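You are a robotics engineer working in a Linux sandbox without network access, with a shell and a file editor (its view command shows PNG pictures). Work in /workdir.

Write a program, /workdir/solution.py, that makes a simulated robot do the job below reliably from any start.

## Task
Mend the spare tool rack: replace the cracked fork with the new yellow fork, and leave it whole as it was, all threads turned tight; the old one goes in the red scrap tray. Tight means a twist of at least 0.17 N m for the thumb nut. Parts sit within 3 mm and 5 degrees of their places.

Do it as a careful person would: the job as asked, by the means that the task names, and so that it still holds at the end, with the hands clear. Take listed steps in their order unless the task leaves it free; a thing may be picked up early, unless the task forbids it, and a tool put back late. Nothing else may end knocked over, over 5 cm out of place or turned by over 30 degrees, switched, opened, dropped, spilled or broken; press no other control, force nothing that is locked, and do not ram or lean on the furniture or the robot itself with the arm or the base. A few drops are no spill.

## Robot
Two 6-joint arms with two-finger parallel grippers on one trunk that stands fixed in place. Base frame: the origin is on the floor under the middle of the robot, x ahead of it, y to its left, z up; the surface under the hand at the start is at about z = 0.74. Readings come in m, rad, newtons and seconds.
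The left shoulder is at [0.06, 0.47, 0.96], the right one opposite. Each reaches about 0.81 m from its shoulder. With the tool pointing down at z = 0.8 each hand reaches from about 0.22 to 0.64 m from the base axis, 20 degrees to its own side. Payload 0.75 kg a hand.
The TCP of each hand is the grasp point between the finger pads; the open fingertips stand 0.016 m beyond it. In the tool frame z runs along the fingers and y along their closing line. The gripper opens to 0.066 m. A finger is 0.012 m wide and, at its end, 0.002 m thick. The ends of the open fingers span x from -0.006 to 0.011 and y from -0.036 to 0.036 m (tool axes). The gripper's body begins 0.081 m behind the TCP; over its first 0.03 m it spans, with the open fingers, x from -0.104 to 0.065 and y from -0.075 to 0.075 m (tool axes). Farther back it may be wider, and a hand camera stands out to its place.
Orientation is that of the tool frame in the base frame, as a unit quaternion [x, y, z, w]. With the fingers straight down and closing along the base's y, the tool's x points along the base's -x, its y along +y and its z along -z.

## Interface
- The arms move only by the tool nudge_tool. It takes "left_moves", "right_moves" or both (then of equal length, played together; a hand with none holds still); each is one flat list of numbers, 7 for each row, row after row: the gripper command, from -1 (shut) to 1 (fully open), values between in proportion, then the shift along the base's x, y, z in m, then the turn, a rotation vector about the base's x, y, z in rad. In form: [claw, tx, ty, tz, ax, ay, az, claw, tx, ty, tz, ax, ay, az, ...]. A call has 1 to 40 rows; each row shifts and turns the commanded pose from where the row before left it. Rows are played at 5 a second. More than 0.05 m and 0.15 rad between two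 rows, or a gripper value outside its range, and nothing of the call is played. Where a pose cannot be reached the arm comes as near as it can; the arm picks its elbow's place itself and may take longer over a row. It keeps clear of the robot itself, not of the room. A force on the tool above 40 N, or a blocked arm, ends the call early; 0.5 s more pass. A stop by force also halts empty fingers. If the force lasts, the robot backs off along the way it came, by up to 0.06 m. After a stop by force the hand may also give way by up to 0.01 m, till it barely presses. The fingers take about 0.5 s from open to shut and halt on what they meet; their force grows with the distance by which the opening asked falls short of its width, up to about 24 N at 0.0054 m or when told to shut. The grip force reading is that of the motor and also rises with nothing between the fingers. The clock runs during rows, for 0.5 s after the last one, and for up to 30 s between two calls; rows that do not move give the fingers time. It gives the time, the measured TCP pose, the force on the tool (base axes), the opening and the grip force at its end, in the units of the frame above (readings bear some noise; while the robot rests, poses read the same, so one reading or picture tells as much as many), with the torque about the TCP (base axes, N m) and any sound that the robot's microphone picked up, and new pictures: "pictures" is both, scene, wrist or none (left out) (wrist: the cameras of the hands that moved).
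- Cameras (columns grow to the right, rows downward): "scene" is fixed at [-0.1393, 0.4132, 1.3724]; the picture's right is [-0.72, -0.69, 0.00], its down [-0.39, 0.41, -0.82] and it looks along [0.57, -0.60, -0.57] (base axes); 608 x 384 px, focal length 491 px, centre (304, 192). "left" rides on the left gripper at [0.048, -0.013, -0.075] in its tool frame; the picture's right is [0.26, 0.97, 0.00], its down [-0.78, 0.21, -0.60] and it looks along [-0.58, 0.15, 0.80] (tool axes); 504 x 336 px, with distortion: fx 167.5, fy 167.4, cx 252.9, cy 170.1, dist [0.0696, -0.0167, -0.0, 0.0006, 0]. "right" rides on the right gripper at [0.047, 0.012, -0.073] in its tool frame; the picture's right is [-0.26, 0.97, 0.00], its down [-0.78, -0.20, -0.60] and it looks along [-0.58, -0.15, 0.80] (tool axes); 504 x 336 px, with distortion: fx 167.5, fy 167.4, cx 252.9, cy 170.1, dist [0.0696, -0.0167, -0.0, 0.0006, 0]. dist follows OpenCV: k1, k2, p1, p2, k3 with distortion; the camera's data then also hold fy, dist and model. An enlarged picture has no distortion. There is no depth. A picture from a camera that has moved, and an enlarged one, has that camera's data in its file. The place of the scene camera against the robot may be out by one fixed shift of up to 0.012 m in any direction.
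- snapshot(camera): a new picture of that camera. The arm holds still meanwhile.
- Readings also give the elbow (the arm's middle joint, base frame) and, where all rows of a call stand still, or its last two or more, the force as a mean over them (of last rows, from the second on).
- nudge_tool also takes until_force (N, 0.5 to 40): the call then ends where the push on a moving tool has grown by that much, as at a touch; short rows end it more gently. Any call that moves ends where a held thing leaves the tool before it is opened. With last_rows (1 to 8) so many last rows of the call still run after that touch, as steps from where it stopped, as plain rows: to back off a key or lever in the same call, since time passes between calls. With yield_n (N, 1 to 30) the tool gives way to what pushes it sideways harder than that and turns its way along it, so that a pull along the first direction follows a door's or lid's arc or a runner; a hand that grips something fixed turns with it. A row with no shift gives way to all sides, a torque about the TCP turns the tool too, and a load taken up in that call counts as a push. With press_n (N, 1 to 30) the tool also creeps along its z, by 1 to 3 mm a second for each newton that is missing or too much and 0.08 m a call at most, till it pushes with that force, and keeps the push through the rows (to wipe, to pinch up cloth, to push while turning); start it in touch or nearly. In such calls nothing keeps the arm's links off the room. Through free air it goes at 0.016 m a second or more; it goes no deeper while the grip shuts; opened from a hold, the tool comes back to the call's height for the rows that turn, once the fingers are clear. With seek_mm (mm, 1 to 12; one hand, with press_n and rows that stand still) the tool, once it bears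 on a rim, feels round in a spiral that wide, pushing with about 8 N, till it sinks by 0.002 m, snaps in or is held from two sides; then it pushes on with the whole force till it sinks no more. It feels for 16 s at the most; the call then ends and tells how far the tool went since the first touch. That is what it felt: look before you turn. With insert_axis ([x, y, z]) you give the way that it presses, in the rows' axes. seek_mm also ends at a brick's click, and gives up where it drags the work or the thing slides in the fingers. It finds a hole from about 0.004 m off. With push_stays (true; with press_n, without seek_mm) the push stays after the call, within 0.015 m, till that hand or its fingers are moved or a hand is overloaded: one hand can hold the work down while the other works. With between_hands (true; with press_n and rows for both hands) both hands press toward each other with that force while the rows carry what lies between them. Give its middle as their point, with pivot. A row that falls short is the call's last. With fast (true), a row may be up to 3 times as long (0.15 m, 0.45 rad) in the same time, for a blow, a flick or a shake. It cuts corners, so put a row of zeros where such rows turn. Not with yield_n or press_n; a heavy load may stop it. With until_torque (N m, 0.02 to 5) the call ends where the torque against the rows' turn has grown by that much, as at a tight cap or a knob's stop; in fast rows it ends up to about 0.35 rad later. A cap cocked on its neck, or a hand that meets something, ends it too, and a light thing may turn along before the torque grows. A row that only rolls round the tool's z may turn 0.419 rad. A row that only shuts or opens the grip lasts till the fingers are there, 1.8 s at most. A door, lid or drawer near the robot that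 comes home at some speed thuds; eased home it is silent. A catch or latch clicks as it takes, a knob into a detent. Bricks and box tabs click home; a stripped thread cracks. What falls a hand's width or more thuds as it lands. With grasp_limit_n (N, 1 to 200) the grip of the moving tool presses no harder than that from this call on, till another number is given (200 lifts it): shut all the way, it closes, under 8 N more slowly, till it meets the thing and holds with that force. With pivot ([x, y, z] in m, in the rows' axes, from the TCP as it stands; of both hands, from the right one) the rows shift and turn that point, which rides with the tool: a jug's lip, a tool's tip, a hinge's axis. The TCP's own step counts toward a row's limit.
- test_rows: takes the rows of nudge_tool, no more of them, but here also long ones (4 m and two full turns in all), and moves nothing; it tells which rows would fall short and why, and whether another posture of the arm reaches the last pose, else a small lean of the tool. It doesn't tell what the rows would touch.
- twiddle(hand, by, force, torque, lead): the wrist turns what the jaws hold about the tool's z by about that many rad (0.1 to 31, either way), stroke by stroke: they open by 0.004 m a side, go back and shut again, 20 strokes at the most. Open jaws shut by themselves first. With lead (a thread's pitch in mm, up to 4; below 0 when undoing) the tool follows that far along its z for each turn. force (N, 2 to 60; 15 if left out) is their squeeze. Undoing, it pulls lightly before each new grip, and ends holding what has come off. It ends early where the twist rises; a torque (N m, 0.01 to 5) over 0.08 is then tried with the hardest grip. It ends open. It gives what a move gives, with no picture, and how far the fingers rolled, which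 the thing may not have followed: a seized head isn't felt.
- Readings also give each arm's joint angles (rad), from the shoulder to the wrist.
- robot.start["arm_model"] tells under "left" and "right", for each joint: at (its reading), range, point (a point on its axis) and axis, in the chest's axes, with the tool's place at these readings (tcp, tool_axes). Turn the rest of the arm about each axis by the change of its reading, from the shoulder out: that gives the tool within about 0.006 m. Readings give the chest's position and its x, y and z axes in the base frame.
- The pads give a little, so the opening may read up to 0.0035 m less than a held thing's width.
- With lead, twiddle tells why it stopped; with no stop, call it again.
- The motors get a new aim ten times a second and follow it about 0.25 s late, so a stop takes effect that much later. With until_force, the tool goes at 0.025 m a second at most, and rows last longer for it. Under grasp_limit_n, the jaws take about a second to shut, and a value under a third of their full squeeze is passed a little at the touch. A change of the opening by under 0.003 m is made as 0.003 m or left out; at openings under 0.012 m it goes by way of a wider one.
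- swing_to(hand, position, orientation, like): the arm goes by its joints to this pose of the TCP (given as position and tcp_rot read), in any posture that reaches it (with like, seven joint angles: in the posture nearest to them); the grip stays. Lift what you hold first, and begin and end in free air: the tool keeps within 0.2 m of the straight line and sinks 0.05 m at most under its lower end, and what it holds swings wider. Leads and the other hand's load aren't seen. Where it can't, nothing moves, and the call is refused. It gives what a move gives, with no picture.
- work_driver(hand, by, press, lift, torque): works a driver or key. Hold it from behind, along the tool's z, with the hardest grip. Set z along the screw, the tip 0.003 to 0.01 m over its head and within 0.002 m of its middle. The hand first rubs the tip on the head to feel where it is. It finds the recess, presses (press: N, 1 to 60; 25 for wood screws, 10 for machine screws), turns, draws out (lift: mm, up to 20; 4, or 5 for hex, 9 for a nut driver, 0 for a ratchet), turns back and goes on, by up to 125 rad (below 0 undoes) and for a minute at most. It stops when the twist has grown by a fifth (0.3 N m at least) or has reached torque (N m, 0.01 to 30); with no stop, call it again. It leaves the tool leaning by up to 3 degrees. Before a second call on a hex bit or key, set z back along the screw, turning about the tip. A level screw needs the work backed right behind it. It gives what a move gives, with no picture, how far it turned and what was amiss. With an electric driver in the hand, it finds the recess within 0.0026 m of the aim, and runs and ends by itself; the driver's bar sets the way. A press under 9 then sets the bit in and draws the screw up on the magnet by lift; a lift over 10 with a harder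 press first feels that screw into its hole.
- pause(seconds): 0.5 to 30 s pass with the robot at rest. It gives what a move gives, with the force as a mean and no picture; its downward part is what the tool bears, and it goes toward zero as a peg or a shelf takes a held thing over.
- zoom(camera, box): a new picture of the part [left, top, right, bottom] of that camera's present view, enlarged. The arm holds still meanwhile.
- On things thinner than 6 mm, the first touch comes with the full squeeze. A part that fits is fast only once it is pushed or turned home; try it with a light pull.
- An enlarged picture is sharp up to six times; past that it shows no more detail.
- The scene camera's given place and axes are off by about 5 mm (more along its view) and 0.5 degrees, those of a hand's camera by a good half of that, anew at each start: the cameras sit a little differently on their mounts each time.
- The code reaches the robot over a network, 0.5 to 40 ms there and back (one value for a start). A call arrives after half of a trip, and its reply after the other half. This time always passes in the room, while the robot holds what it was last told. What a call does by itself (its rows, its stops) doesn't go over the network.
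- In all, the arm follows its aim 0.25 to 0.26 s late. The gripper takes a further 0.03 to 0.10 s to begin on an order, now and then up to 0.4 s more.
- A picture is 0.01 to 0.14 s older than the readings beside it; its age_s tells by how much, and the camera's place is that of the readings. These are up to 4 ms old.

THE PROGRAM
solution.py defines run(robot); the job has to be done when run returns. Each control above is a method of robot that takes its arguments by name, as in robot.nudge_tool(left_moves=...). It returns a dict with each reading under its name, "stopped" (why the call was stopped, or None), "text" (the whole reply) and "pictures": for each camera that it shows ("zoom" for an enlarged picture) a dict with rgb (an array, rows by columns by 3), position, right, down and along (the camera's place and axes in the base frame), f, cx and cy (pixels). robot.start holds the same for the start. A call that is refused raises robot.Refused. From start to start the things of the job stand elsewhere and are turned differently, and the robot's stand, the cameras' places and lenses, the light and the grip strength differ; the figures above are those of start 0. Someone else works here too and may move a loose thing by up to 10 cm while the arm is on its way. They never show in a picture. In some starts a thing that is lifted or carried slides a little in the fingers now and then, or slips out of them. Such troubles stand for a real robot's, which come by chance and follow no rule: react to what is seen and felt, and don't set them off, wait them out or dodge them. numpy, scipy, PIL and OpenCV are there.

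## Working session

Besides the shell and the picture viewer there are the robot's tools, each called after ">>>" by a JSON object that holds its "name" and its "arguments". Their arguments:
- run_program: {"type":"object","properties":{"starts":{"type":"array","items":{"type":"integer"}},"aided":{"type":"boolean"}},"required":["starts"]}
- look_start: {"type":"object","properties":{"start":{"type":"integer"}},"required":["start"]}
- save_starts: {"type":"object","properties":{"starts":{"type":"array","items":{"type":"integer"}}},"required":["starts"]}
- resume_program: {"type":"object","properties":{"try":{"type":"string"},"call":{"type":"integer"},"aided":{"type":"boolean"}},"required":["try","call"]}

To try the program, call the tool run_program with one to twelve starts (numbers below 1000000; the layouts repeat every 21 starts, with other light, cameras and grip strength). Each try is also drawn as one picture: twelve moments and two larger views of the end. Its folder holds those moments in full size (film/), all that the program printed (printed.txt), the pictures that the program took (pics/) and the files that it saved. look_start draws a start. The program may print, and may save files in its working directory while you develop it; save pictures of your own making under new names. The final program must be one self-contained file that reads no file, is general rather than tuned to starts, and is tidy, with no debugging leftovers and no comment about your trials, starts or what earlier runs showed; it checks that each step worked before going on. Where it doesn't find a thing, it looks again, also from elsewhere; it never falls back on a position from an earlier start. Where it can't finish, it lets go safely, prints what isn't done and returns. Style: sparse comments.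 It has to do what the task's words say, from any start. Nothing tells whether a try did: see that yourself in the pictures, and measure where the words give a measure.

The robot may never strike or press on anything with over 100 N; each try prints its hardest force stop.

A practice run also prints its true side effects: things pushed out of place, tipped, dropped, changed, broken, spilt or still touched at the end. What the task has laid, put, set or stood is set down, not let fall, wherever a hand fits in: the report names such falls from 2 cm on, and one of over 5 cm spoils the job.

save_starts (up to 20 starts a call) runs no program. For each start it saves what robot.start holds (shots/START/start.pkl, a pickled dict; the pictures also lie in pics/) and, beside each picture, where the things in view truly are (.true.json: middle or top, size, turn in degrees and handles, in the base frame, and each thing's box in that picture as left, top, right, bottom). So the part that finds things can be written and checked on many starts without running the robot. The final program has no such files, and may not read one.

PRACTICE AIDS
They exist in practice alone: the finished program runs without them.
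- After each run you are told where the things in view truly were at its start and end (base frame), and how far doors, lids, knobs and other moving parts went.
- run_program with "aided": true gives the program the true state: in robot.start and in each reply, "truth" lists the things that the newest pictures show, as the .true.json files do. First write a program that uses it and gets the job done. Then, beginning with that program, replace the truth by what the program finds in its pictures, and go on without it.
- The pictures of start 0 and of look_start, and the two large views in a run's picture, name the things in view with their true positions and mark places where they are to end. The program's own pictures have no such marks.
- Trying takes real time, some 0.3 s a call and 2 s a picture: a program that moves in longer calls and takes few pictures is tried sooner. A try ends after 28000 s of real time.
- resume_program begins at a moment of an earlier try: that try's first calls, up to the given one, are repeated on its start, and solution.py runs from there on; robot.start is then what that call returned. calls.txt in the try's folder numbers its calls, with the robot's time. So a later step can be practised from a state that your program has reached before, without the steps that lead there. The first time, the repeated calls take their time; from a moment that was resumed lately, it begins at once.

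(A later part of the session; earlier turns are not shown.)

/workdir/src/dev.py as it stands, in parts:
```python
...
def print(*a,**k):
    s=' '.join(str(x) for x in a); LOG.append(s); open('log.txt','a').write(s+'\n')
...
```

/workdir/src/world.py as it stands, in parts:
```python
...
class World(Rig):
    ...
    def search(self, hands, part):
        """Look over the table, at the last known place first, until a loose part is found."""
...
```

```bash
cd /workdir && cat src/arm.py src/eye.py src/model.py src/dev.py src/main_dev.py
```

```text
import numpy as np
from scipy.spatial.transform import Rotation as Rot
from vis import *

UPPER, FOREARM, HAND = np.array([.06, 0, .3]), .3, .1997
LIMITS = np.array([[-3.0, 3.0], [-1.75, 1.17], [.5, 3.0], [-2.9, 2.9], [.15, 2.12], [-3.0, 3.0]])
STIFFNESS = np.array([43, 265, 227, 78, 37, 10.4])
LEVERS = np.array([.55, .55, .4, .2, .2, .05])
WRIST_TO_TOOL = turn(y=np.pi / 2)
OPEN = .066


class Trouble(Exception):
    pass


def between(A, B, t):
    v = Rot.from_matrix(B[:3, :3] @ A[:3, :3].T).as_rotvec()
    return pose(turn(*t * v)[:3, :3] @ A[:3, :3], A[:3, 3] + t * (B[:3, 3] - A[:3, 3]))


def gap(A, B):
    d = untwist(inv(A) @ B)
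    return np.linalg.norm(d[:3]), np.linalg.norm(d[3:])


class Chain:
    def __init__(self, name):
        self.name, self.sign = name, -1 if name == 'left' else 1
        self.shoulder = np.array([.06, -.47 * self.sign, .96])

    def frames(self, q):
        s = self.sign
        steps = [turn(y=q[1]), shift(*UPPER) @ turn(y=q[2] - np.pi / 2), shift(FOREARM) @ turn(x=s * q[3]),
                 turn(y=q[4]), turn(x=s * q[5])]
        out = [pose(None, self.shoulder) @ turn(z=s * q[0])]
        for step in steps:
            out.append(out[-1] @ step)
        return out

    def fk(self, q):
        return self.frames(q)[-1] @ shift(HAND) @ WRIST_TO_TOOL

    def torques(self, q, force, reach=HAND):
        """Joint torques of a force (base axes) that acts this far from the wrist."""
        F, s = self.frames(q), self.sign
        axes = [s * F[0][:3, 2], F[1][:3, 1], F[2][:3, 1], s * F[3][:3, 0], F[4][:3, 1], s * F[5][:3, 0]]
        return (np.cross(apply(F[5], (reach, 0, 0)) - np.array(F)[:, :3, 3], force) * axes).sum(1)

    def solve(self, T):
        v = T[:3, 3] - HAND * T[:3, 2] - self.shoulder
        upper, offset = np.linalg.norm(UPPER), np.arctan2(UPPER[0], UPPER[2])
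        bend = np.arccos(np.clip((v @ v - upper ** 2 - FOREARM ** 2) / (2 * upper * FOREARM), -1, 1))
        rise = np.arctan2(v[2], np.hypot(*v[:2])) \
            + np.arctan2(FOREARM * np.sin(bend), upper + FOREARM * np.cos(bend))
        waist, lean, elbow = np.arctan2(v[1], v[0]), np.pi / 2 - rise - offset, bend + offset
        A = (inv(turn(z=waist) @ turn(y=lean + elbow - np.pi / 2)) @ T @ inv(WRIST_TO_TOOL))[:3, :3]
        return np.array([self.sign * waist, lean, elbow, self.sign * np.arctan2(A[1, 0], -A[2, 0]),
                         np.arccos(np.clip(A[0, 0], -1, 1)), self.sign * np.arctan2(A[0, 1], A[0, 2])])


class Arm(Chain):
    """Steers an arm by its joints, making up for their sag and friction."""

    def __init__(self, rig, name):
        super().__init__(name)
        self.rig, self.claw, self.load = rig, 1., 0.
        self.trim = np.zeros((2, 6))
        self.note(rig.robot.start)
        self.cmd, self.nudges = self.q.copy(), 0

    def note(self, reply):
        get = lambda key: reply[f'{self.name}_{key}']
        self.read = pose(Rot.from_quat(get('tcp_rot')).as_matrix(), get('position'))
        self.q, self.width, self.force = self.solve(self.read), get('width'), np.array(get('ft_force'))
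        self.torque = np.array(get('torque'))

    def lag(self, q, way):
        """How far each joint stays beyond its command when it goes up (1), down (-1) or stands (0)."""
        lever = self.torques(q, (0, 0, -1), .1)
        middle = MM * (np.array([0, -2, 7, 0, 0, 0]) + np.array([0, 53, 0, 60, 30, 0]) * lever)
        half = MM * (np.array([2.3, 5, 9, 4, 5.5, 4.5]) + np.array([0, 30, 0, 0, 0, 0]) * abs(lever))
        weight = self.torques(q, (0, 0, -self.load)) / STIFFNESS
        return middle + weight - way * half + (1 + way) / 2 * self.trim[0] + (1 - way) / 2 * self.trim[1]

    def swing(self, q):
        """Go to q by the joints; False if the robot refuses, as it does close to the other hand."""
        T = self.fk(q)
        try:
            self.rig.call('swing_to', hand=self.name, position=T[:3, 3].tolist(), like=np.insert(q, 2, 0).tolist(),
                          orientation=Rot.from_matrix(T[:3, :3]).as_quat().tolist())
        except Trouble:
            return False
        self.cmd, self.nudges = q.copy(), 0
        return True

    def anchor(self):
        """Give the command afresh, since small errors add up from one nudge to the next."""
        if self.nudges > 4:
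            self.swing(self.cmd)

    def play(self, steps, **options):
        """Play (joint command, opening) steps; False if the robot stopped early."""
        rows, last = [], self.fk(self.cmd)
        for q, width in steps:
            T = self.fk(q)
            d, a = T[:3, 3] - last[:3, 3], Rot.from_matrix(T[:3, :3] @ last[:3, :3].T).as_rotvec()
            n = int(max(np.linalg.norm(d) / .048, np.linalg.norm(a) / .145)) + 1
            self.claw = self.claw if width is None else float(np.clip(2 * width / OPEN - 1, -1, 1))
            rows += [([self.claw, *np.round(d / n, 7), *np.round(a / n, 7)], q)] * n
            last = T
        for k in range(0, len(rows), 40):
            flat = [float(x) for row, _ in rows[k:k + 40] for x in row]
            reply = self.rig.call('nudge_tool', **{self.name + '_moves': flat}, pictures='none', **options)
            self.cmd, self.nudges = rows[k:k + 40][-1][1].copy(), self.nudges + 1
            if reply['stopped']:
                print(f'{self.name} hand: {reply["stopped"]}')
                self.cmd = self.q.copy()
                self.swing(self.q - self.lag(self.q, 0))
                return False
        return True

    def steps(self, path, force=(0, 0, 0), slack=.0003):
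        """Commands that take the joints along a path, and the way each joint last went."""
        out, q, way = [], self.q, np.zeros(6)
        for k, aim in enumerate(path):
            ahead = path[min(k + 2, len(path) - 1)] - q
            new = np.where((abs(ahead) * LEVERS > slack) | (way * ahead > 0), np.sign(ahead), 0)
            push = self.torques(aim, force) / STIFFNESS
            if k == 0:
                out.append((q - self.lag(q, new) + push, None))
            way, q = new, np.where(new * (aim - q) > 0, aim, q)
            out.append((q - self.lag(q, way) + push, None))
        return out, way

    def follow(self, path, rest=2, learn=0., force=(0, 0, 0), slack=.0003, width=None, **options):
        steps, way = self.steps(path, force, slack)
        first = [] if width is None else [(self.cmd, width)]
        done = self.play(first + steps + steps[-1:] * rest, **options)
        if done:
            miss = np.clip(self.q - path[-1], -.01, .01)
            self.trim = np.clip(self.trim + learn * miss * [way > 0, way < 0], -.018, .018)
        return done

    def grip(self, width, **options):
        self.play([(self.cmd, width)], **options)
        return self.width

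    def relax(self):
        self.play([(self.q - self.lag(self.q, 0), None)])
from arm import *
from model import *

FULL, WIDE, TIPS = (20, 0, 484, 309), (60, 10, 444, 266), (170, 90, 340, 203)
TIP = shift(.003, 0, .016)
# What the motors' readings may be off by: the rack's pose, the joints' zeros, their give, and a local rest.
DOUBT = np.array([.02, .02, .006, .005, .005, .06] + [.03] * 6 + [.01, .05, .03, .03] + [.0006] * 3 + [.002] * 3)


def tool(p, azimuth=0, tilt=0):
    """Pose of the fingertips at p, the hand leaning by tilt toward -x turned by azimuth (degrees)."""
    return pose(None, p) @ turn(z=np.radians(azimuth)) @ turn(y=np.pi - np.radians(tilt))


class Hand(Arm):
    """An arm that learns from its camera where its fingertips truly are in the rack's frame."""

    def __init__(self, rig, name):
        super().__init__(rig, name)
        self.mount, self.base = inv(self.read @ TIP) @ View(rig.robot.start['pictures'][name]).T, np.eye(4)
        self.x, self.P, self.seen_at = np.zeros(len(DOUBT)), np.diag(DOUBT ** 2), self.q

    def tip_at(self, q, x=None):
        x = self.x if x is None else x
        give = np.r_[0, x[12:16], 0] * self.torques(q, (0, 0, -1), .1)
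        return twist(x[:6]) @ self.base @ self.fk(q + x[6:12] + give) @ TIP @ twist(x[16:] * self.nearness(q))

    def nearness(self, q):
        return np.exp(-np.sum(np.square(q - self.seen_at)) / .3)

    @property
    def tip(self):
        return self.tip_at(self.q)

    def joints(self, T):
        """The joint readings that put the fingertips at T, or None."""
        aim = inv(twist(self.x[:6]) @ self.base)
        exact = self.solve(aim @ T @ inv(TIP))
        if exact[2] < LIMITS[2, 0] - .05:
            return None
        q = exact - self.x[6:12]
        for _ in range(2):
            q = q + exact - self.solve(aim @ self.tip_at(q) @ inv(TIP))
        return q if (q > LIMITS[:, 0]).all() and (q < LIMITS[:, 1]).all() else None

    def path(self, poses):
        out = [self.joints(T) for T in poses]
        if any(q is None for q in out):
            raise Trouble('a pose is out of reach')
        return out

    def line(self, T, step=.02, start=None):
        start = self.tip if start is None else start
        d, a = gap(start, T)
        n = int(max(d / step, a / (6 * step))) + 1
        return [between(start, T, (k + 1) / n) for k in range(n)]

    def move(self, T, step=.02, **options):
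        return self.follow(self.path(self.line(T, step)), **options)

    def settle(self, T, tolerance=.0008, point=(0, 0, 0), tries=6):
        """Move to T in free air until a point of the hand is within the tolerance."""
        miss = lambda: np.linalg.norm(apply(self.tip, point) - apply(T, point))
        for _ in range(tries):
            self.anchor()
            if miss() < tolerance and gap(self.tip, T)[1] < 15 * tolerance:
                break
            self.move(T, .006 if miss() < .03 else .02, learn=.35 if miss() < .03 else 0, slack=tolerance / 2)
        return miss()

    def sink(self, T, tolerance=.0007):
        """Come down onto T in free air, so that the joints can go on downward without turning back."""
        for _ in range(4):
            self.move(raised(T, .005), .004, learn=.2)
            self.anchor()
            self.move(T, .003, learn=.4)
            if np.linalg.norm((self.tip - T)[:3, 3] * (1, 1, .3)) < tolerance:
                break

    def look(self, box=WIDE):
        """An enlarged picture, with fresh readings, since the arms creep while they rest."""
        self.rig.call('pause', seconds=.5)
        return View(self.rig.robot.zoom(camera=self.name, box=list(box))['pictures']['zoom'])

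    def calibrate(self):
        view, parts = self.look(TIPS), fingers(self.width)
        along = self.mount[:3, 2]
        for seed in (0, .006, -.006, .012, -.012):
            K, share, _ = fit([(view, self.mount)], parts, pose(None, seed * along), spread_of(*[.005] * 3, *[.003] * 3),
                              reaches=(36, 24, 12, 6, 3, 3), pivot=self.mount)
            if share > .8:
                self.mount = inv(K) @ self.mount
                return True
        return False

    def jacobian(self, q):
        back = inv(self.tip_at(q))
        return np.array([untwist(back @ self.tip_at(q, self.x + 1e-5 * e)) / 1e-5 for e in np.eye(len(DOUBT))]).T

    def doubt(self, q):
        J = self.jacobian(q)
        return np.sqrt(np.diag(J @ self.P @ J.T) @ [1, 1, 1, .01, .01, .01])

    def locate(self, parts, held=(), view=None, least=.55, guess=None):
        """Correct the hand's own pose by a picture of the rack; returns how well the picture fitted."""
        view = view or self.look()
        keep = np.r_[np.ones(16), np.full(6, .9 * self.nearness(self.q))]
        self.x, self.P = self.x * keep, self.P * np.outer(keep, keep) + np.diag((1 - keep ** 2) * DOUBT ** 2)
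        self.seen_at = self.q
        T, J = self.tip, self.jacobian(self.q)
        S = J @ self.P @ J.T
        others = [(m, T @ L) for m, L in fingers(self.width) + list(held)]
        for reaches in [(10, 5, 3)] * int(guess is not None or self.doubt(self.q) < .003) + [(30, 20, 12, 6, 3), (50, 36, 24, 16, 10, 6, 3)]:
            G, share, left = fit([(view, T @ self.mount)], parts, np.eye(4), S, others, reaches, T, guess)
            if share > least:
                gain = self.P @ J.T @ np.linalg.inv(S)
                self.x = self.x + gain @ untwist(inv(T) @ inv(G) @ T)
                self.P = self.P - gain @ (S - left) @ gain.T
                break
        return share


class Rig:
    def __init__(self, robot):
        self.robot = robot
        self.hands = [Hand(self, name) for name in ('left', 'right')]

    def call(self, control, **arguments):
        try:
            reply = getattr(self.robot, control)(**arguments)
        except self.robot.Refused as refusal:
            raise Trouble(f'the robot refuses: {refusal}') from None
        for hand in self.hands:
            hand.note(reply)
        return reply
from vis import *

# Rack frame: origin between the studs of the middle fork on the rail's top, x to the back, z up.
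PITCH, STUD_Y, SEAT_X, TABLE_Z, RAIL_Z = .1085, .022, -.057, -.105, .845
FORK_H, STRIP_H, FLAT, KNOB_Z = .009, .008, .0215, .0776


def fork_mesh(look):
    arc = [(-57 + 19 * np.cos(a), 19 * np.sin(a)) for a in np.linspace(np.pi / 2, .39, 6)]
    half = [(25, 32), (-62, 31.9), (-80, 31.4), (-98, 30.3), (-99.7, 28.5), (-99.7, 24), (-98, 22.3),
            (-74.5, 16.1), (-62, 18.9)] + arc + [(-28, 6.1)]
    return prism(half + [(x, -y) for x, y in half[::-1]], 0, 9, look)


FORK, OLD_FORK = fork_mesh(YELLOW), fork_mesh(ORANGE)
STRIP = box(-9, 9, -31, 31, 0, 8, DARK, .7)
DRILLED_STRIP = [box(-9, 9, -31, 31, 0, 8, DARK, .25)] + [lathe([(3.4, 8), (3.4, 8.05)], BORE, at=(0, y)) for y in (-22, 22)]
NUT = lathe([(7, 0), (7, 4), (11, 4.01), (11, 14)], BRASS, .7)
# From the nut's own frame to a level one on the table, as it stands, lies on its side or lies on its head.
NUT_LIES = [shift(z=h) @ turn(y=k * np.pi / 2) @ shift(z=-.009) for k, h in enumerate((.009, .0105, .005))]
NUT_SHAPES = [Mesh(apply(L, NUT.verts) / MM, NUT.faces, BRASS, NUT.trust) for L in NUT_LIES]
STUD = lathe([(3, 0), (3, 26.5), (2, 28)], STEEL, 0, 10)
RAIL = box(-33, 25, -154, 154, -99, 0, WHITE, .3)
BASE = box(-37.5, 32, -179, 179, -105, -99, DARK, .3)
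HOLDER = [lathe([(15.4, 12), (8.6, 60)], STEEL, .3),
          lathe([(23, 9), (23, 12)], STEEL, .3),
          lathe([(18, -2), (18, 9)], STEEL, 0),
          lathe([(23, -5), (23, -2)], STEEL, 0),
          lathe([(12, -15), (12, -5)], STEEL, 0),
          lathe([(8, 60.5), (7.8, 64.6), (4, 64.61), (4, 74.5), (5.7, 76), (5.7, 79.3), (4, 81.6)], DARK, .5, 12),
          lathe([(17, -42), (17, -20)], DARK, .3),
          lathe([(5, -75), (5, -42)], BRASS, 0, 8)]
SHADE = box(25, 74, -200, 200, -105, -15, DARK, 0)
TABLE_TOP = box(-250, 60, -700, 350, -200, -105, TABLE, 0)
TRAY = [box(-79, 79, -61, 61, 0, 2, RED), box(-79, -75, -61, 61, 0, 25, RED), box(75, 79, -61, 61, 0, 25, RED),
        box(-79, 79, -61, -57, 0, 25, RED), box(-79, 79, 57, 61, 0, 25, RED)]


def station(y, fork=FORK, strip=True, nuts=(-1, 1), holder=True):
    parts = [(STUD, shift(0, y + s * STUD_Y)) for s in (-1, 1) if s not in nuts]
    parts += [(NUT, shift(0, y + s * STUD_Y, FORK_H + STRIP_H)) for s in nuts]
    parts += [(fork, shift(0, y))] if fork else []
    parts += [(STRIP, shift(0, y, FORK_H))] if strip else []
    return parts + ([(m, shift(SEAT_X, y)) for m in HOLDER] if holder else [])


def rack_parts(**middle):
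    return station(0, **middle) + station(PITCH) + station(-PITCH) + [(m, np.eye(4)) for m in (RAIL, BASE, TABLE_TOP)]


def finger_meshes(s):
    flip = lambda ring: [(x, s * y, z) for x, y, z in ring[::s]]
    tip = loft([flip([(-13.1, 3, -14), (13.4, 3, -14), (13.4, 15.9, -14), (-6, 14, -14)]),
                flip([(-2.1, 0, 15.9), (7.7, 0, 16), (7.7, 1.95, 16), (-2.1, 1.95, 15.9)])], FINGER)
    neck = [(-12.5, 3.3, -13), (13, 3.3, -13), (13, 15, -13), (-25, 6, -50), (17, 6, -38), (17, 27, -38), (-20, 25, -50)]
    root = [(-22, 6, -50), (-22, 26, -50)] + [(x, y, z) for x, z in ((18, -35), (28, -42), (28, -52), (20, -82), (-16, -82))
                                              for y in (4, 27)]
    return [tip] + [hull(flip(part), FINGER, 0) for part in (neck, root)]


FINGERS = {s: finger_meshes(s) for s in (-1, 1)}


def fingers(width):
    return [(m, shift(-.003, s * width / 2, -.016)) for s in (-1, 1) for m in FINGERS[s]]
class Dev(Job):
    def note(self,what,hand,G,part):
        s='%3d %5.0f %-9s %s w%.1f'%(self.robot.n,self.robot.t,what,off(hand,G),hand.width*1000)
        if what.split()[0] in TRUE and getattr(self,'rack',None) is not None:
            self.robot.snapshot(camera=hand.name); c={'cracked fork':(-.018,0,.0045),'new fork':(-.018,0,.0045),'clamp strip':(0,0,.004),'thumb nut':(0,0,.007),'tool holder':(0,0,.004)}[part.name]
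            P=part.pose@shift(*c); s+=' | %s | %s'%(fmt(P),tru(self,{'new fork':'yellow fork'}.get(part.name,part.name),P[:3,3],.03))
        print(s)
    def persist(self,step,*a):
        t=time.process_time(); name=step.__name__+'_'+'_'.join(getattr(x,'name','').split(' ')[0] for x in a[:1])
        print('=== %s call %d t %.0f'%(name,self.robot.n,self.robot.t)); dump(self,'%d_%s'%(self.robot.n,name)); super().persist(step,*a)
    def keep(self,hand,part=None,T=None):
        items=self.items(lambda p:p is not part)+(part.items(T) if part else [])+[(m,hand.tip@L) for m,L in fingers(hand.width)]
        CAMS[self.robot.n]=(hand.tip@hand.mount,[(REG[id(m)],L) for m,L in items],hand.tip); pickle.dump(CAMS,open('cams.pkl','wb'))
    def spot(self,hand,part,view):
        ok=super().spot(hand,part,view); print('    spot',self.robot.n,part.name,ok and fmt(part.T)); self.keep(hand); return ok
    def measure(self,hand,part,*a,**k):
        T,share=super().measure(hand,part,*a,**k); self.keep(hand,part,T); print('    measure',self.robot.n,part.name,'%.2f'%share,fmt(inv(part.pose@part.grip)@T@part.grip)); return T,share
    def look(self,hand,least=.5):
        T=hand.tip; share=hand.locate(self.items(lambda p: p.mounted), self.held(hand), least=least); self.keep(hand); print('    look',self.robot.n,'%.2f'%share,off(hand,T)); return share>least
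CAMS={}; REG={id(eval(k)):k for k in 'NUT_SHAPES[0] NUT_SHAPES[1] NUT_SHAPES[2] FORK OLD_FORK STRIP NUT STUD RAIL BASE TABLE_TOP'.split()+['HOLDER[%d]'%i for i in range(len(HOLDER))]+['TRAY[%d]'%i for i in range(5)]+['DRILLED_STRIP[%d]'%i for i in range(3)]+['FINGERS[%d][%d]'%(s,i) for s in(-1,1) for i in range(3)]}
TRUE={'held','lies','pulled','out','parked','down','over','probe','seat','true'}
import builtins, traceback
LOG=[]
def print(*a,**k):
    s=' '.join(str(x) for x in a); LOG.append(s); open('log.txt','a').write(s+'\n')
def run(robot):
    t=time.process_time()
    try: main(robot)
    except Exception as e: print(traceback.format_exc()); LOG.append(repr(e))
    builtins.print(LOG[-1][:200],'| cpu',int(time.process_time()-t))
def _wrap():
    follow,play,swing=Arm.follow,Arm.play,Arm.swing
    def rec(**k): pickle.dump(k,open('servo.pkl','ab'))
    def f(self,path,*a,**k): self._aim=(np.array(path),k); r=follow(self,path,*a,**k); self._aim=None; return r
    def p(self,steps,**k):
        q0,c0,tr=self.q.copy(),self.cmd.copy(),self.trim.copy(); r=play(self,steps,**k)
        rec(n=self.rig.robot.n,t=self.rig.robot.t,name=self.name,q0=q0,c0=c0,trim=tr,steps=np.array([s[0] for s in steps]),q=self.q.copy(),cmd=self.cmd.copy(),aim=getattr(self,'_aim',None),ok=r,load=self.load,force=self.force,width=self.width,text=self.rig.robot.last['text'][:300],tip=self.tip); return r
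    def s(self,q):
        q0,c0=self.q.copy(),self.cmd.copy(); r=swing(self,q); rec(n=self.rig.robot.n,t=self.rig.robot.t,name=self.name,q0=q0,c0=c0,q=self.q.copy(),cmd=self.cmd.copy(),swing=True); return r
    Arm.follow,Arm.play,Arm.swing=f,p,s
_wrap()
def main(robot):
    w=Dev(Spy(robot)); w.rack=truerack(robot)
    try: w.mend()
    except Exception as e:
        print(traceback.format_exc()); why=repr(e); w.give_up(); print('FAILED',why,w.undone(),w.robot.n,w.robot.t)
    else: print('DONE',w.undone(),w.robot.n,w.robot.t)
```

```bash
cd /workdir && grep -n "===" runs/050_start144/log.txt; sed -n 305,420p runs/050_start144/log.txt | cut -c1-200
```

```text
31:=== stage_new call 70 t 145
46:=== pull_holder_ call 138 t 267
52:=== offer_holder_ call 158 t 303
54:=== hand_over_left call 161 t 307
63:=== hold_aside_ call 189 t 354
65:=== dismount_thumb call 193 t 365
128:=== dismount_thumb call 310 t 662
239:=== dismount_clamp call 470 t 1009
253:=== dismount_cracked call 527 t 1100
269:=== mount_new call 586 t 1197
289:=== mount_clamp call 678 t 1316
305:=== tighten_thumb call 749 t 1424
2084:=== tighten_thumb call 2223 t 3448
4030:=== bring_holder_ call 4059 t 5792
4039:=== hang_holder_ call 4091 t 5867
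4053:=== seat_holder_ call 4131 t 5921
4102:=== discard_ call 4265 t 6108
=== tighten_thumb call 749 t 1424
    measure 754 thumb nut 1.00 [ 0.5 -2.1 -0.4] [-0.  0. -0.]
    measure 758 thumb nut 1.00 [-0.1  0.1 -0.1] [-0. -0.  0.]
    measure 762 thumb nut 1.00 [ 0.1  0.2 -0. ] [-0.  0.  0.]
767  1448 down      [ 0.5 -1.3  0.6] [-0.2 -0.2 -0.1] w33.9 | [-165.6  -78.4  -98.5] [ -0.    0.  -80.1] | ['[-165.  -77.  -98.] yaw 169 tilt 0']
773  1453 lift      [ 1.1  1.6 11.7] [ 0.2 -0.3 -0.1] w19.7
    measure 775 thumb nut 1.00 [1.1 0.8 0.5] [-1.1  1.   0. ]
775  1454 held      [ 1.   1.5 11.9] [ 0.2 -0.3 -0.1] w19.7 | [-163.6  -77.7  -86.1] [  0.2   1.5 -80.2] | ['[-164.  -76.  -86.] yaw 169 tilt 0']
    look 781 0.50 [ 0.7 -0.7 -0.6] [-0.1 -0.3 -0.1]
    look 786 0.59 [-0.2 -0.2 -0.5] [ 0. -0.  0.]
    measure 788 thumb nut 0.82 [-0. -0. -0.] [ 0. -0. -0.]
797  1495 over      [0.9 0.8 1.7] [-0.1 -0.4 -0.3] w19.7 | [ 0.9 22.8 40.7] [-0.2 -0.3 32.8] | ['[ 1. 21. 42.] yaw -78 tilt 1']
802  1500 probe     [  0.1   1.4 -10.5] [ 0.4  0.3 -0.1] w19.7 | [ 0.1 23.4 28.5] [ 0.4  0.1 33. ] | ['[ 0. 22. 30.] yaw -78 tilt 0']
804  1504 turned    [-0.2  0.4  0.5] [0.  0.2 0.1] w19.7
    look 812 0.76 [ 0.3 -0.1  0.1] [ 0.1 -0.1  0.1]
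    look 816 0.78 [0.1 0.  0.3] [-0. -0.  0.]
    measure 818 thumb nut 0.72 [-0.   0.  -1.3] [-0.  0. -0.]
830  1538 ready     [ 0.6  0.8 -0.1] [ 0.3 -1.1  1. ] w33.6
831  1542 turned    [-0.4 -0.  -1.6] [-0.5  0.   0.4] w19.7
833  1547 ready     [ 0.4 -0.2 -1.3] [-0.   0.1 -0.1] w33.6
834  1551 turned    [-0.8  0.1 -3.4] [-0.6  0.2  0.5] w19.7
835  1556 ready     [ 1.  -0.5 -0.6] [ 0.1 -0.1  0.1] w33.6
836  1560 turned    [-1.6 -0.  -2.4] [-0.6  0.1  0.5] w19.7
837  1564 ready     [ 0.7 -1.2 -0.5] [0.2 0.1 0.1] w33.6
838  1568 turned    [-1.9 -0.1 -2.1] [-0.6  0.1  0.6] w19.7
844  1578 ready     [-1.   0.3 -1.8] [-0.1 -0.1  0.7] w33.6
845  1582 turned    [-1.1 -0.1 -2.9] [-0.3  0.2  0.7] w19.7
847  1588 ready     [ 0.6 -0.4 -0.9] [ 0.2  0.  -0.1] w33.6
848  1591 turned    [-1.1  0.  -1.9] [-0.6  0.3  0.2] w19.7
849  1596 ready     [ 0.6 -0.  -0.8] [-0.1  0.  -0.1] w33.6
850  1600 turned    [-1.  -0.2 -2.6] [-0.5  0.3  0.3] w19.7
851  1604 ready     [ 0.2 -0.8 -0.4] [ 0.1 -0.1 -0.1] w33.6
852  1608 turned    [-1.6 -0.3 -1.9] [-0.5  0.   0.7] w19.7
855  1614 ready     [-0.4 -0.7  0.8] [ 0.1 -0.   0.1] w33.6
856  1618 turned    [-1.9 -0.1 -1.3] [-0.5  0.4  0.5] w19.7
860  1626 ready     [-0.2 -0.6  0.9] [ 0.1  0.  -0.1] w33.6
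861  1630 turned    [-1.8 -0.1 -1.5] [-0.6  0.4  0.2] w19.7
863  1636 ready     [-1.3 -0.4  0.4] [-0.1  0.1 -0.2] w33.6
864  1639 turned    [-1.8 -0.2 -1.6] [-0.5  0.   0.1] w19.7
866  1645 ready     [ 0.9  0.  -0. ] [ 0.2 -0.2 -0.2] w33.6
867  1649 turned    [-1.2  0.1 -1.7] [-0.5  0.   0.4] w19.7
872  1658 ready     [ 0.9 -1.2 -1.1] [-0.3 -0.7  0.6] w33.6
873  1662 turned    [-2.1  0.2 -2.9] [-0.6  0.4  0.5] w19.7
874  1666 ready     [ 0.7 -0.4  0.1] [ 0.2  0.2 -0.3] w33.6
875  1670 turned    [-1.3  0.1 -1.7] [-0.6  0.1 -0. ] w19.7
876  1674 ready     [ 1.1 -0.  -0.7] [ 0.1  0.  -0.1] w33.6
877  1678 turned    [-0.6  0.1 -2.6] [-0.5  0.  -0.1] w19.7
879  1684 ready     [ 0.5  0.4 -0.5] [0.2 0.1 0.1] w33.6
880  1687 turned    [-0.8  0.1 -2.1] [-0.6  0.   0.4] w19.7
881  1692 ready     [ 1.1 -0.9 -0.3] [-0.1 -0.2  0. ] w33.6
882  1696 turned    [-1.   0.1 -2.5] [-0.7  0.1 -0.2] w19.7
887  1705 ready     [0.3 1.1 0.2] [-0.1  0.1 -0.2] w33.6
888  1708 turned    [-0.1  0.3 -1.5] [-0.5  0.   0.1] w19.7
892  1716 ready     [0.3 0.  0. ] [-0.  -0.2  0.3] w33.6
893  1720 turned    [-1.9 -0.1 -1.9] [-0.4 -0.1  0.5] w19.7
895  1726 ready     [-0.4  0.1  0.3] [-0.4 -0.2  0.4] w33.6
896  1730 turned    [-1.5 -0.3 -0.9] [-0.  -0.1  0.7] w19.7
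899  1736 ready     [-1.2 -0.6 -0.1] [0.1 0.1 0.3] w33.6
900  1740 turned    [-2.1 -0.2 -1.7] [-0.7  0.2  0.3] w19.7
901  1745 ready     [-0.1 -0.3 -0.2] [-0.1  0.3 -0.1] w33.6
902  1749 turned    [-1.4 -0.2 -1.7] [-0.4  0.1  0.4] w19.7
904  1753 ready     [-0.   0.5  0.7] [0.3 0.3 0.1] w33.6
905  1755 turned    [-0.8  1.   0.8] [ 0.4  0.1 -0.1] w20.9
905  1755 twist -0.11 [-0.8  1.   0.8] [ 0.4  0.1 -0.1] w20.9
906  1756 turned    [-0.6  0.5  0.5] [0.  0.3 0.1] w20.9
906  1756 twist -0.16 [-0.6  0.5  0.5] [0.  0.3 0.1] w20.9
907  1757 turned    [-0.4  0.4  0.3] [0.4 0.1 0.1] w20.9
907  1757 twist -0.09 [-0.4  0.4  0.3] [0.4 0.1 0.1] w20.9
908  1759 turned    [-0.3  0.1  0.2] [ 0.2  0.2 -0.4] w20.9
908  1759 twist -0.08 [-0.3  0.1  0.2] [ 0.2  0.2 -0.4] w20.9
909  1760 turned    [-0.5 -0.1  0.2] [ 0.3  0.  -0.3] w20.9
909  1760 twist -0.16 [-0.5 -0.1  0.2] [ 0.3  0.  -0.3] w20.9
910  1761 turned    [-0.7  0.1 -0.2] [ 0.2  0.2 -0.2] w20.9
910  1761 twist -0.16 [-0.7  0.1 -0.2] [ 0.2  0.2 -0.2] w20.9
911  1763 turned    [-0.5 -0.   0.1] [ 0.3  0.  -0.1] w20.9
911  1763 twist -0.13 [-0.5 -0.   0.1] [ 0.3  0.  -0.1] w20.9
912  1764 turned    [-0.4 -0.1 -0.1] [ 0.3 -0.1 -0.4] w20.9
912  1764 twist -0.14 [-0.4 -0.1 -0.1] [ 0.3 -0.1 -0.4] w20.9
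913  1765 true      [0. 0. 0.] [0. 0. 0.] w20.9 | [ 0.  22.  24.5] [0. 0. 0.] | ['[ 0. 22. 24.] yaw -23 tilt 0']
916  1769 ready     [-0.4  0.4  1. ] [ 0.1 -0.   0.3] w33.9
917  1770 turned    [-0.7  0.6  0.8] [0.2 0.1 0.1] w20.9
917  1770 twist -0.06 [-0.7  0.6  0.8] [0.2 0.1 0.1] w20.9
918  1772 turned    [-0.8  0.4  0.5] [ 0.3  0.4 -0. ] w20.9
918  1772 twist -0.16 [-0.8  0.4  0.5] [ 0.3  0.4 -0. ] w20.9
919  1773 turned    [-0.6  0.3  0.3] [0. 0. 0.] w20.9
919  1773 twist -0.09 [-0.6  0.3  0.3] [0. 0. 0.] w20.9
920  1774 turned    [-0.6  0.1  0.1] [-0.1  0.2  0.3] w20.9
920  1774 twist -0.09 [-0.6  0.1  0.1] [-0.1  0.2  0.3] w20.9
921  1776 turned    [-0.6 -0.1 -0.1] [-0.2 -0.2  0.1] w20.9
921  1776 twist 0.00 [-0.6 -0.1 -0.1] [-0.2 -0.2  0.1] w20.9
922  1777 turned    [-1.  -0.4  0.2] [-0.2  0.1  0.2] w20.9
922  1777 twist -0.02 [-1.  -0.4  0.2] [-0.2  0.1  0.2] w20.9
923  1778 turned    [-0.7  0.1  0.1] [ 0.1 -0.  -0.3] w20.9
923  1778 twist -0.02 [-0.7  0.1  0.1] [ 0.1 -0.  -0.3] w20.9
924  1780 turned    [-0.5 -0.2  0. ] [ 0.2  0.1 -0. ] w20.3
924  1780 twist -0.08 [-0.5 -0.2  0. ] [ 0.2  0.1 -0. ] w20.3
925  1780 true      [0. 0. 0.] [0. 0. 0.] w20.3 | [ 0.  22.  24.5] [0. 0. 0.] | ['[ 0. 22. 24.] yaw -54 tilt 0']
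928  1784 ready     [-1.  -0.4  0.4] [0.1 0.2 0. ] w34.5
929  1786 turned    [-1.2  0.3  0.4] [ 0.3 -0.  -0. ] w20.3
929  1786 twist -0.22 [-1.2  0.3  0.4] [ 0.3 -0.  -0. ] w20.3
930  1787 turned    [-0.7  0.3  0.4] [ 0.1 -0.1 -0. ] w19.7
930  1787 twist -0.09 [-0.7  0.3  0.4] [ 0.1 -0.1 -0. ] w19.7
931  1788 turned    [-0.5  0.5 -0.1] [-0.2 -0.1  0.4] w19.7
931  1788 twist 0.05 [-0.5  0.5 -0.1] [-0.2 -0.1  0.4] w19.7
932  1790 turned    [0.1 0.4 0.1] [-0.1 -0.3  0.7] w19.7
932  1790 twist 0.16 [0.1 0.4 0.1] [-0.1 -0.3  0.7] w19.7
933  1791 turned    [-0.7 -0.3 -0.2] [-0.2 -0.4  0.4] w20.3
933  1791 twist 0.08 [-0.7 -0.3 -0.2] [-0.2 -0.4  0.4] w20.3
934  1793 turned    [-1.6 -0.8 -0.2] [-0.4 -0.2  0.1] w20.9
934  1793 twist 0.11 [-1.6 -0.8 -0.2] [-0.4 -0.2  0.1] w20.9
935  1794 turned    [-0.7 -0.2 -0.2] [-0.2 -0.2  0.2] w20.9
935  1794 twist -0.00 [-0.7 -0.2 -0.2] [-0.2 -0.2  0.2] w20.9
936  1795 turned    [-1.3 -0.1 -0. ] [-0.  -0.1 -0. ] w20.9
936  1795 twist -0.01 [-1.3 -0.1 -0. ] [-0.  -0.1 -0. ] w20.9
937  1796 true      [0. 0. 0.] [0. 0. 0.] w20.9 | [ 0.  22.  24.5] [0. 0. 0.] | ['[ 0. 22. 24.] yaw -61 tilt 0']
940  1800 ready     [-0.4 -0.7  0.3] [0.2 0.2 0.2] w33.9
```

```bash
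cd /workdir && grep -n "plan" runs/050_start144/log.txt; python3 - <<'E'
import re
L=open('/workdir/runs/050_start144/log.txt').read().split('\n')
pk=-1;ws=[]
for l in L[305:4030]:
    m=re.search(r'twist (-?[\d.]+)',l)
    if m: pk=max(pk,float(m.group(1))); ws.append(float(m.group(1)))
    elif ' true ' in l:
        t=re.search(r"\['\[(.*?)\] yaw (-?\d+)",l)
        print(l.split()[0],'pk %.2f'%pk,'n',len(ws),t and (t.group(1).split()[-1],t.group(2)),end=' | '); pk=-1; ws=[]
    elif '===' in l or 'look' in l or 'measure' in l: print('\n',l[:90])
E
```

```text
66:193   365 plan (40, np.float64(48.0), np.float64(42.0), np.float64(3.0)) [0. 0. 0.] [0. 0. 0.] w49.9
129:310   662 plan (32, np.float64(9.0), np.float64(15.0), np.float64(7.5)) [0. 0. 0.] [0. 0. 0.] w33.6

     measure 754 thumb nut 1.00 [ 0.5 -2.1 -0.4] [-0.  0. -0.]

     measure 758 thumb nut 1.00 [-0.1  0.1 -0.1] [-0. -0.  0.]

     measure 762 thumb nut 1.00 [ 0.1  0.2 -0. ] [-0.  0.  0.]

     measure 775 thumb nut 1.00 [1.1 0.8 0.5] [-1.1  1.   0. ]

     look 781 0.50 [ 0.7 -0.7 -0.6] [-0.1 -0.3 -0.1]

     look 786 0.59 [-0.2 -0.2 -0.5] [ 0. -0.  0.]

     measure 788 thumb nut 0.82 [-0. -0. -0.] [ 0. -0. -0.]

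     look 812 0.76 [ 0.3 -0.1  0.1] [ 0.1 -0.1  0.1]

     look 816 0.78 [0.1 0.  0.3] [-0. -0.  0.]

     measure 818 thumb nut 0.72 [-0.   0.  -1.3] [-0.  0. -0.]
913 pk -0.08 n 8 ('24.', '-23') | 925 pk 0.00 n 8 ('24.', '-54') | 937 pk 0.16 n 8 ('24.', '-61') | 949 pk 0.19 n 8 ('24.', '-61') | 961 pk 0.11 n 8 ('24.', '-62') | 973 pk 0.10 n 8 ('24.', '-63') | 985 pk 0.09 n 8 ('24.', '-63') | 997 pk 0.13 n 8 ('24.', '-64') | 1009 pk 0.20 n 8 ('24.', '-64') | 1021 pk 0.10 n 8 ('24.', '-65') | 1033 pk 0.15 n 8 ('24.', '-66') | 1047 pk 0.22 n 8 ('24.', '-66') | 1059 pk 0.18 n 8 ('24.', '-67') | 1071 pk 0.16 n 8 ('24.', '-68') | 1083 pk 0.13 n 8 ('24.', '-68') | 1095 pk 0.11 n 8 ('24.', '-69') | 1107 pk 0.12 n 8 ('24.', '-69') | 1119 pk 0.11 n 8 ('24.', '-70') | 1131 pk 0.21 n 8 ('24.', '-70') | 1143 pk 0.14 n 8 ('24.', '-70') | 
     look 1152 0.72 [ 0.  -0.2  0.2] [-0.1 -0.  -0.1]

     look 1155 0.77 [ 0.3 -0.   0.2] [-0.  0.  0.]

     measure 1157 thumb nut 0.69 [-0.   0.  -1.6] [ 0.  0. -0.]
1177 pk 0.15 n 8 ('24.', '-71') | 1192 pk 0.11 n 8 ('24.', '-71') | 1205 pk 0.13 n 8 ('24.', '-72') | 1217 pk 0.20 n 8 ('24.', '-72') | 1229 pk 0.13 n 8 ('24.', '-73') | 1245 pk 0.10 n 8 ('24.', '-73') | 1260 pk 0.11 n 8 ('24.', '-73') | 1274 pk 0.19 n 8 ('24.', '-74') | 1287 pk 0.15 n 8 ('24.', '-74') | 1299 pk 0.17 n 8 ('24.', '-75') | 1311 pk 0.16 n 8 ('24.', '-75') | 1323 pk 0.13 n 8 ('24.', '-75') | 1335 pk 0.21 n 8 ('24.', '-75') | 1347 pk 0.17 n 8 ('24.', '-76') | 1359 pk 0.18 n 8 ('24.', '-76') | 1371 pk 0.14 n 8 ('24.', '-76') | 1383 pk 0.17 n 8 ('24.', '-76') | 1395 pk 0.20 n 8 ('24.', '-77') | 1407 pk 0.17 n 8 ('24.', '-77') | 1419 pk 0.15 n 8 ('24.', '-77') | 
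     look 1428 0.73 [-0. -0.  0.] [-0.  0.  0.]

     look 1434 0.72 [0.1 0.  0.5] [-0. -0. -0.]

     measure 1436 thumb nut 0.83 [ 0.  -0.1 -1.7] [ 0. -0.  0.]
1451 pk 0.19 n 8 ('24.', '-78') | 1463 pk 0.19 n 8 ('24.', '-78') | 1475 pk 0.24 n 8 ('24.', '-78') | 1489 pk 0.20 n 8 ('24.', '-78') | 1502 pk 0.20 n 8 ('24.', '-79') | 1517 pk 0.12 n 8 ('24.', '-79') | 1532 pk 0.13 n 8 ('24.', '-79') | 1547 pk 0.16 n 8 ('24.', '-80') | 1559 pk 0.34 n 8 ('24.', '-80') | 1572 pk 0.15 n 8 ('24.', '-80') | 1587 pk 0.13 n 8 ('24.', '-81') | 1599 pk 0.15 n 8 ('24.', '-81') | 1614 pk 0.14 n 8 ('24.', '-81') | 1624 pk 0.30 n 3 ('24.', '-81') | 1636 pk 0.12 n 8 ('24.', '-81') | 1649 pk 0.16 n 8 ('24.', '-82') | 1662 pk 0.17 n 8 ('24.', '-82') | 1674 pk 0.12 n 8 ('24.', '-82') | 1688 pk 0.20 n 8 ('24.', '-82') | 1700 pk 0.15 n 8 ('24.', '-82') | 
     look 1709 0.74 [-0.   0.   0.2] [-0.  0.  0.]

     look 1715 0.75 [ 0.  -0.1  0.1] [ 0.  -0.1 -0. ]

     measure 1717 thumb nut 0.75 [ 0.1 -0.1 -1.4] [ 0. -0.  0.]
1734 pk 0.14 n 8 ('24.', '-83') | 1747 pk 0.17 n 8 ('24.', '-83') | 1760 pk 0.17 n 8 ('24.', '-83') | 1772 pk 0.20 n 8 ('24.', '-83') | 1784 pk 0.16 n 8 ('24.', '-83') | 1796 pk 0.22 n 8 ('24.', '-84') | 1808 pk 0.18 n 8 ('24.', '-84') | 1820 pk 0.21 n 8 ('24.', '-84') | 1832 pk 0.22 n 8 ('24.', '-85') | 1844 pk 0.19 n 8 ('24.', '-85') | 1856 pk 0.15 n 8 ('24.', '-85') | 1868 pk 0.18 n 8 ('24.', '-85') | 1884 pk 0.15 n 8 ('24.', '-86') | 1896 pk 0.21 n 8 ('24.', '-86') | 1908 pk 0.20 n 8 ('24.', '-86') | 1924 pk 0.14 n 8 ('24.', '-86') | 1939 pk 0.18 n 8 ('24.', '-86') | 1952 pk 0.14 n 8 ('24.', '-86') | 1967 pk 0.14 n 8 ('24.', '-87') | 1975 pk 0.34 n 2 ('24.', '-87') | 
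     look 1984 0.76 [-0.2  0.1 -0. ] [-0.  0. -0.]

     look 1990 0.74 [-0.  -0.   0.7] [ 0.1 -0.1  0. ]

     measure 1992 thumb nut 0.79 [ 0.  -0.1 -1.6] [ 0. -0.  0.]
2010 pk 0.20 n 8 ('24.', '-87') | 2023 pk 0.20 n 8 ('24.', '-87') | 2030 pk 0.41 n 1 ('24.', '-87') | 2043 pk 0.16 n 8 ('24.', '-87') | 2057 pk 0.22 n 8 ('24.', '-87') | 2070 pk 0.12 n 8 ('24.', '-87') | 2084 pk 0.19 n 8 ('24.', '-88') | 2098 pk 0.22 n 8 ('24.', '-88') | 2113 pk 0.19 n 8 ('24.', '-88') | 2120 pk 0.25 n 2 ('24.', '-88') | 2133 pk 0.22 n 8 ('24.', '-88') | 2147 pk 0.20 n 8 ('24.', '-88') | 2162 pk 0.14 n 8 ('24.', '-88') | 2174 pk 0.14 n 8 ('24.', '-88') | 2186 pk 0.21 n 8 ('24.', '-88') | 2198 pk 0.20 n 8 ('24.', '-89') | 2210 pk 0.13 n 8 ('24.', '-89') | 2219 pk 0.29 n 3 ('24.', '-89') | 
 === tighten_thumb call 2223 t 3448

     measure 2228 thumb nut 1.00 [0.2 0.6 0.1] [ 0. -0.  0.]

     measure 2232 thumb nut 1.00 [-0.2  0.1 -0. ] [ 0. -0. -0.]

     measure 2241 thumb nut 1.00 [0.1 0.1 0.3] [ 0. -0. -0.]

     measure 2256 thumb nut 1.00 [ 0.1 -0.   0.2] [0. 0. 0.]

     look 2262 0.73 [0.6 0.1 0.6] [-0. -0.  0.]

     look 2268 0.71 [0.1 0.1 0.5] [-0.  0.  0.]

     measure 2270 thumb nut 0.94 [-0. -0. -0.] [-0.  0.  0.]

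     look 2290 0.69 [-0.  -0.1  0.1] [ 0.  0. -0.]

     look 2294 0.65 [0.  0.1 0.2] [ 0.1 -0.1  0.1]

     measure 2296 thumb nut 0.96 [-0. -0. -1.] [ 0.  0. -0.]
2450 pk 0.04 n 5 ('24.', '-72') | 2459 pk 0.09 n 5 ('24.', '-102') | 2468 pk 0.33 n 5 ('24.', '-116') | 2477 pk 0.27 n 5 ('24.', '-116') | 2486 pk 0.20 n 5 ('24.', '-116') | 2495 pk 0.17 n 5 ('24.', '-116') | 2504 pk 0.19 n 5 ('24.', '-117') | 2513 pk 0.19 n 5 ('24.', '-117') | 2522 pk 0.20 n 5 ('24.', '-117') | 2531 pk 0.21 n 5 ('24.', '-117') | 2540 pk 0.16 n 5 ('24.', '-117') | 2549 pk 0.13 n 5 ('24.', '-117') | 2558 pk 0.20 n 5 ('24.', '-118') | 2567 pk 0.11 n 5 ('24.', '-118') | 2576 pk 0.15 n 5 ('24.', '-118') | 2588 pk 0.20 n 5 ('24.', '-118') | 2597 pk 0.11 n 5 ('24.', '-118') | 2608 pk 0.13 n 5 ('24.', '-118') | 2617 pk 0.12 n 5 ('24.', '-118') | 2626 pk 0.12 n 5 ('24.', '-118') | 
     look 2635 0.73 [-0.   0.   0.3] [ 0.   0.  -0.1]

     look 2644 0.63 [-0.1 -0.  -0.2] [-0.   0.2  0.1]

     measure 2646 thumb nut 0.95 [-0.  -0.  -1.5] [ 0. -0. -0.]
2662 pk 0.12 n 5 ('24.', '-118') | 2671 pk 0.13 n 5 ('24.', '-118') | 2680 pk 0.11 n 5 ('24.', '-118') | 2689 pk 0.08 n 5 ('24.', '-118') | 2698 pk 0.15 n 5 ('24.', '-119') | 2707 pk 0.11 n 5 ('24.', '-119') | 2717 pk 0.12 n 5 ('24.', '-119') | 2726 pk 0.11 n 5 ('24.', '-119') | 2735 pk 0.13 n 5 ('24.', '-119') | 2744 pk 0.11 n 5 ('24.', '-119') | 2753 pk 0.03 n 5 ('24.', '-119') | 2762 pk 0.06 n 5 ('24.', '-119') | 2771 pk 0.16 n 5 ('24.', '-119') | 2780 pk 0.09 n 5 ('24.', '-119') | 2791 pk 0.09 n 5 ('24.', '-120') | 2800 pk 0.10 n 5 ('24.', '-120') | 2809 pk 0.10 n 5 ('24.', '-120') | 2818 pk 0.08 n 5 ('24.', '-120') | 2827 pk 0.06 n 5 ('24.', '-120') | 2836 pk 0.12 n 5 ('24.', '-120') | 
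     look 2845 0.66 [-0.1 -0.3  0.1] [-0.  0. -0.]

     look 2849 0.67 [0.2 0.1 0.5] [0.1 0.  0. ]

     measure 2851 thumb nut 0.95 [-0.  -0.  -1.9] [ 0. -0.  0.]
2869 pk 0.08 n 5 ('24.', '-120') | 2878 pk 0.09 n 5 ('24.', '-120') | 2887 pk 0.06 n 5 ('24.', '-120') | 2897 pk 0.10 n 5 ('24.', '-120') | 2906 pk 0.06 n 5 ('24.', '-120') | 2915 pk 0.08 n 5 ('24.', '-121') | 2924 pk 0.13 n 5 ('24.', '-121') | 2933 pk 0.07 n 5 ('24.', '-121') | 2944 pk 0.08 n 5 ('24.', '-121') | 2956 pk 0.05 n 5 ('24.', '-121') | 2966 pk 0.06 n 5 ('24.', '-121') | 2976 pk 0.11 n 5 ('24.', '-121') | 2986 pk 0.06 n 5 ('24.', '-121') | 2996 pk 0.09 n 5 ('24.', '-121') | 3008 pk 0.08 n 5 ('24.', '-121') | 3017 pk 0.05 n 5 ('24.', '-121') | 3029 pk 0.08 n 5 ('24.', '-121') | 3038 pk 0.09 n 5 ('24.', '-122') | 3047 pk 0.03 n 5 ('24.', '-122') | 3056 pk 0.07 n 5 ('24.', '-122') | 
     look 3065 0.69 [ 0.2 -0.1  0.2] [ 0.1 -0.1  0. ]

     look 3071 0.66 [-0.1  0.1  0.5] [0. 0. 0.]

     measure 3073 thumb nut 0.92 [-0.   0.  -0.7] [0. 0. 0.]
3086 pk 0.07 n 5 ('24.', '-122') | 3098 pk 0.03 n 5 ('24.', '-122') | 3105 pk 0.27 n 2 ('24.', '-122') | 3114 pk 0.09 n 5 ('24.', '-122') | 3126 pk 0.09 n 5 ('24.', '-122') | 3138 pk 0.05 n 5 ('24.', '-122') | 3148 pk 0.15 n 5 ('24.', '-122') | 3160 pk 0.09 n 5 ('24.', '-122') | 3170 pk 0.13 n 5 ('24.', '-122') | 3182 pk 0.13 n 5 ('24.', '-123') | 3191 pk 0.12 n 5 ('24.', '-123') | 3200 pk 0.09 n 5 ('24.', '-123') | 3209 pk 0.11 n 5 ('24.', '-123') | 3219 pk 0.12 n 5 ('24.', '-123') | 3228 pk 0.12 n 5 ('24.', '-123') | 3239 pk 0.08 n 5 ('24.', '-123') | 3249 pk 0.16 n 5 ('24.', '-123') | 3258 pk 0.08 n 5 ('24.', '-123') | 3267 pk 0.13 n 5 ('24.', '-123') | 3276 pk 0.10 n 5 ('24.', '-123') | 
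     look 3285 0.68 [0.  0.  0.2] [0. 0. 0.]

     look 3291 0.66 [0.2 0.2 0.4] [0.1 0.  0.2]

     measure 3293 thumb nut 0.93 [-0.  -0.  -0.7] [-0.  0.  0.]
3307 pk 0.13 n 5 ('24.', '-123') | 3316 pk 0.08 n 5 ('24.', '-123') | 3326 pk 0.14 n 5 ('24.', '-123') | 3335 pk 0.09 n 5 ('24.', '-123') | 3344 pk 0.07 n 5 ('24.', '-123') | 3353 pk 0.11 n 5 ('24.', '-123') | 3363 pk 0.12 n 5 ('24.', '-124') | 3375 pk 0.14 n 5 ('24.', '-124') | 3384 pk 0.15 n 5 ('24.', '-124') | 3393 pk 0.08 n 5 ('24.', '-124') | 3404 pk 0.08 n 5 ('24.', '-124') | 3413 pk 0.11 n 5 ('24.', '-124') | 3422 pk 0.09 n 5 ('24.', '-124') | 3431 pk 0.10 n 5 ('24.', '-124') | 3440 pk 0.06 n 5 ('24.', '-124') | 3450 pk 0.11 n 5 ('24.', '-124') | 3459 pk 0.10 n 5 ('24.', '-124') | 3468 pk 0.13 n 5 ('24.', '-124') | 3478 pk 0.15 n 5 ('24.', '-124') | 3489 pk 0.13 n 5 ('24.', '-124') | 
     look 3498 0.68 [-0.  -0.2  0.2] [-0.  0. -0.]

     look 3502 0.67 [-0.2  0.  -0.5] [0.  0.1 0. ]

     measure 3504 thumb nut 0.97 [-0.   0.  -0.9] [-0.  0.  0.]
3513 pk 0.09 n 5 ('24.', '-124') | 3522 pk 0.12 n 5 ('24.', '-124') | 3531 pk 0.13 n 5 ('24.', '-125') | 3540 pk 0.13 n 5 ('24.', '-125') | 3549 pk 0.09 n 5 ('24.', '-125') | 3560 pk 0.17 n 5 ('24.', '-125') | 3569 pk 0.15 n 5 ('24.', '-125') | 3579 pk 0.10 n 5 ('24.', '-125') | 3588 pk 0.10 n 5 ('24.', '-125') | 3597 pk 0.14 n 5 ('24.', '-125') | 3606 pk 0.16 n 5 ('24.', '-126') | 3615 pk 0.12 n 5 ('24.', '-126') | 3624 pk 0.11 n 5 ('24.', '-126') | 3633 pk 0.12 n 5 ('24.', '-126') | 3642 pk 0.13 n 5 ('24.', '-126') | 3651 pk 0.13 n 5 ('24.', '-126') | 3660 pk 0.18 n 5 ('24.', '-127') | 3672 pk 0.20 n 5 ('24.', '-127') | 3683 pk 0.14 n 5 ('24.', '-127') | 3692 pk 0.20 n 5 ('24.', '-127') | 
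     look 3701 0.69 [-0.  -0.1  0.1] [ 0.  0. -0.]

     look 3710 0.68 [-0.  -0.   0.1] [0. 0. 0.]

     measure 3712 thumb nut 0.93 [-0.  -0.  -0.8] [-0.  0. -0.]
3727 pk 0.11 n 5 ('24.', '-127') | 3736 pk 0.11 n 5 ('24.', '-127') | 3745 pk 0.13 n 5 ('24.', '-128') | 3754 pk 0.12 n 5 ('24.', '-128') | 3763 pk 0.14 n 5 ('24.', '-128') | 3773 pk 0.18 n 5 ('24.', '-128') | 3785 pk 0.15 n 5 ('24.', '-129') | 3794 pk 0.14 n 5 ('24.', '-129') | 3803 pk 0.14 n 5 ('24.', '-129') | 3812 pk 0.17 n 5 ('24.', '-129') | 3821 pk 0.18 n 5 ('24.', '-129') | 3830 pk 0.16 n 5 ('24.', '-130') | 3839 pk 0.22 n 5 ('24.', '-130') | 3848 pk 0.17 n 5 ('24.', '-130') | 3857 pk 0.20 n 5 ('24.', '-130') | 3866 pk 0.24 n 5 ('24.', '-131') | 3875 pk 0.13 n 5 ('24.', '-131') | 3884 pk 0.14 n 5 ('24.', '-131') | 3893 pk 0.20 n 5 ('24.', '-132') | 3902 pk 0.17 n 5 ('24.', '-132') | 
     look 3911 0.70 [ 0.  -0.2 -0.1] [-0.  0.  0.]

     look 3917 0.66 [-0.1 -0.1  0.2] [-0.  0.  0.]

     measure 3919 thumb nut 1.00 [-0.  -0.  -0.9] [-0.  0. -0.]
3932 pk 0.21 n 5 ('24.', '-132') | 3941 pk 0.19 n 5 ('24.', '-132') | 3950 pk 0.19 n 5 ('24.', '-133') | 3960 pk 0.19 n 5 ('24.', '-133') | 3975 pk 0.21 n 5 ('24.', '-133') | 3986 pk 0.20 n 5 ('24.', '-134') | 3996 pk 0.23 n 5 ('24.', '-134') | 4004 pk 0.26 n 3 ('24.', '-134') | 4014 pk 0.21 n 5 ('24.', '-135') | 4026 pk 0.21 n 5 ('24.', '-135') | 4035 pk 0.25 n 4 ('24.', '-135') | 4048 pk 0.25 n 5 ('24.', '-136') | 4055 pk 0.31 n 2 ('24.', '-136') | 
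 === bring_holder_ call 4059 t 5792
```

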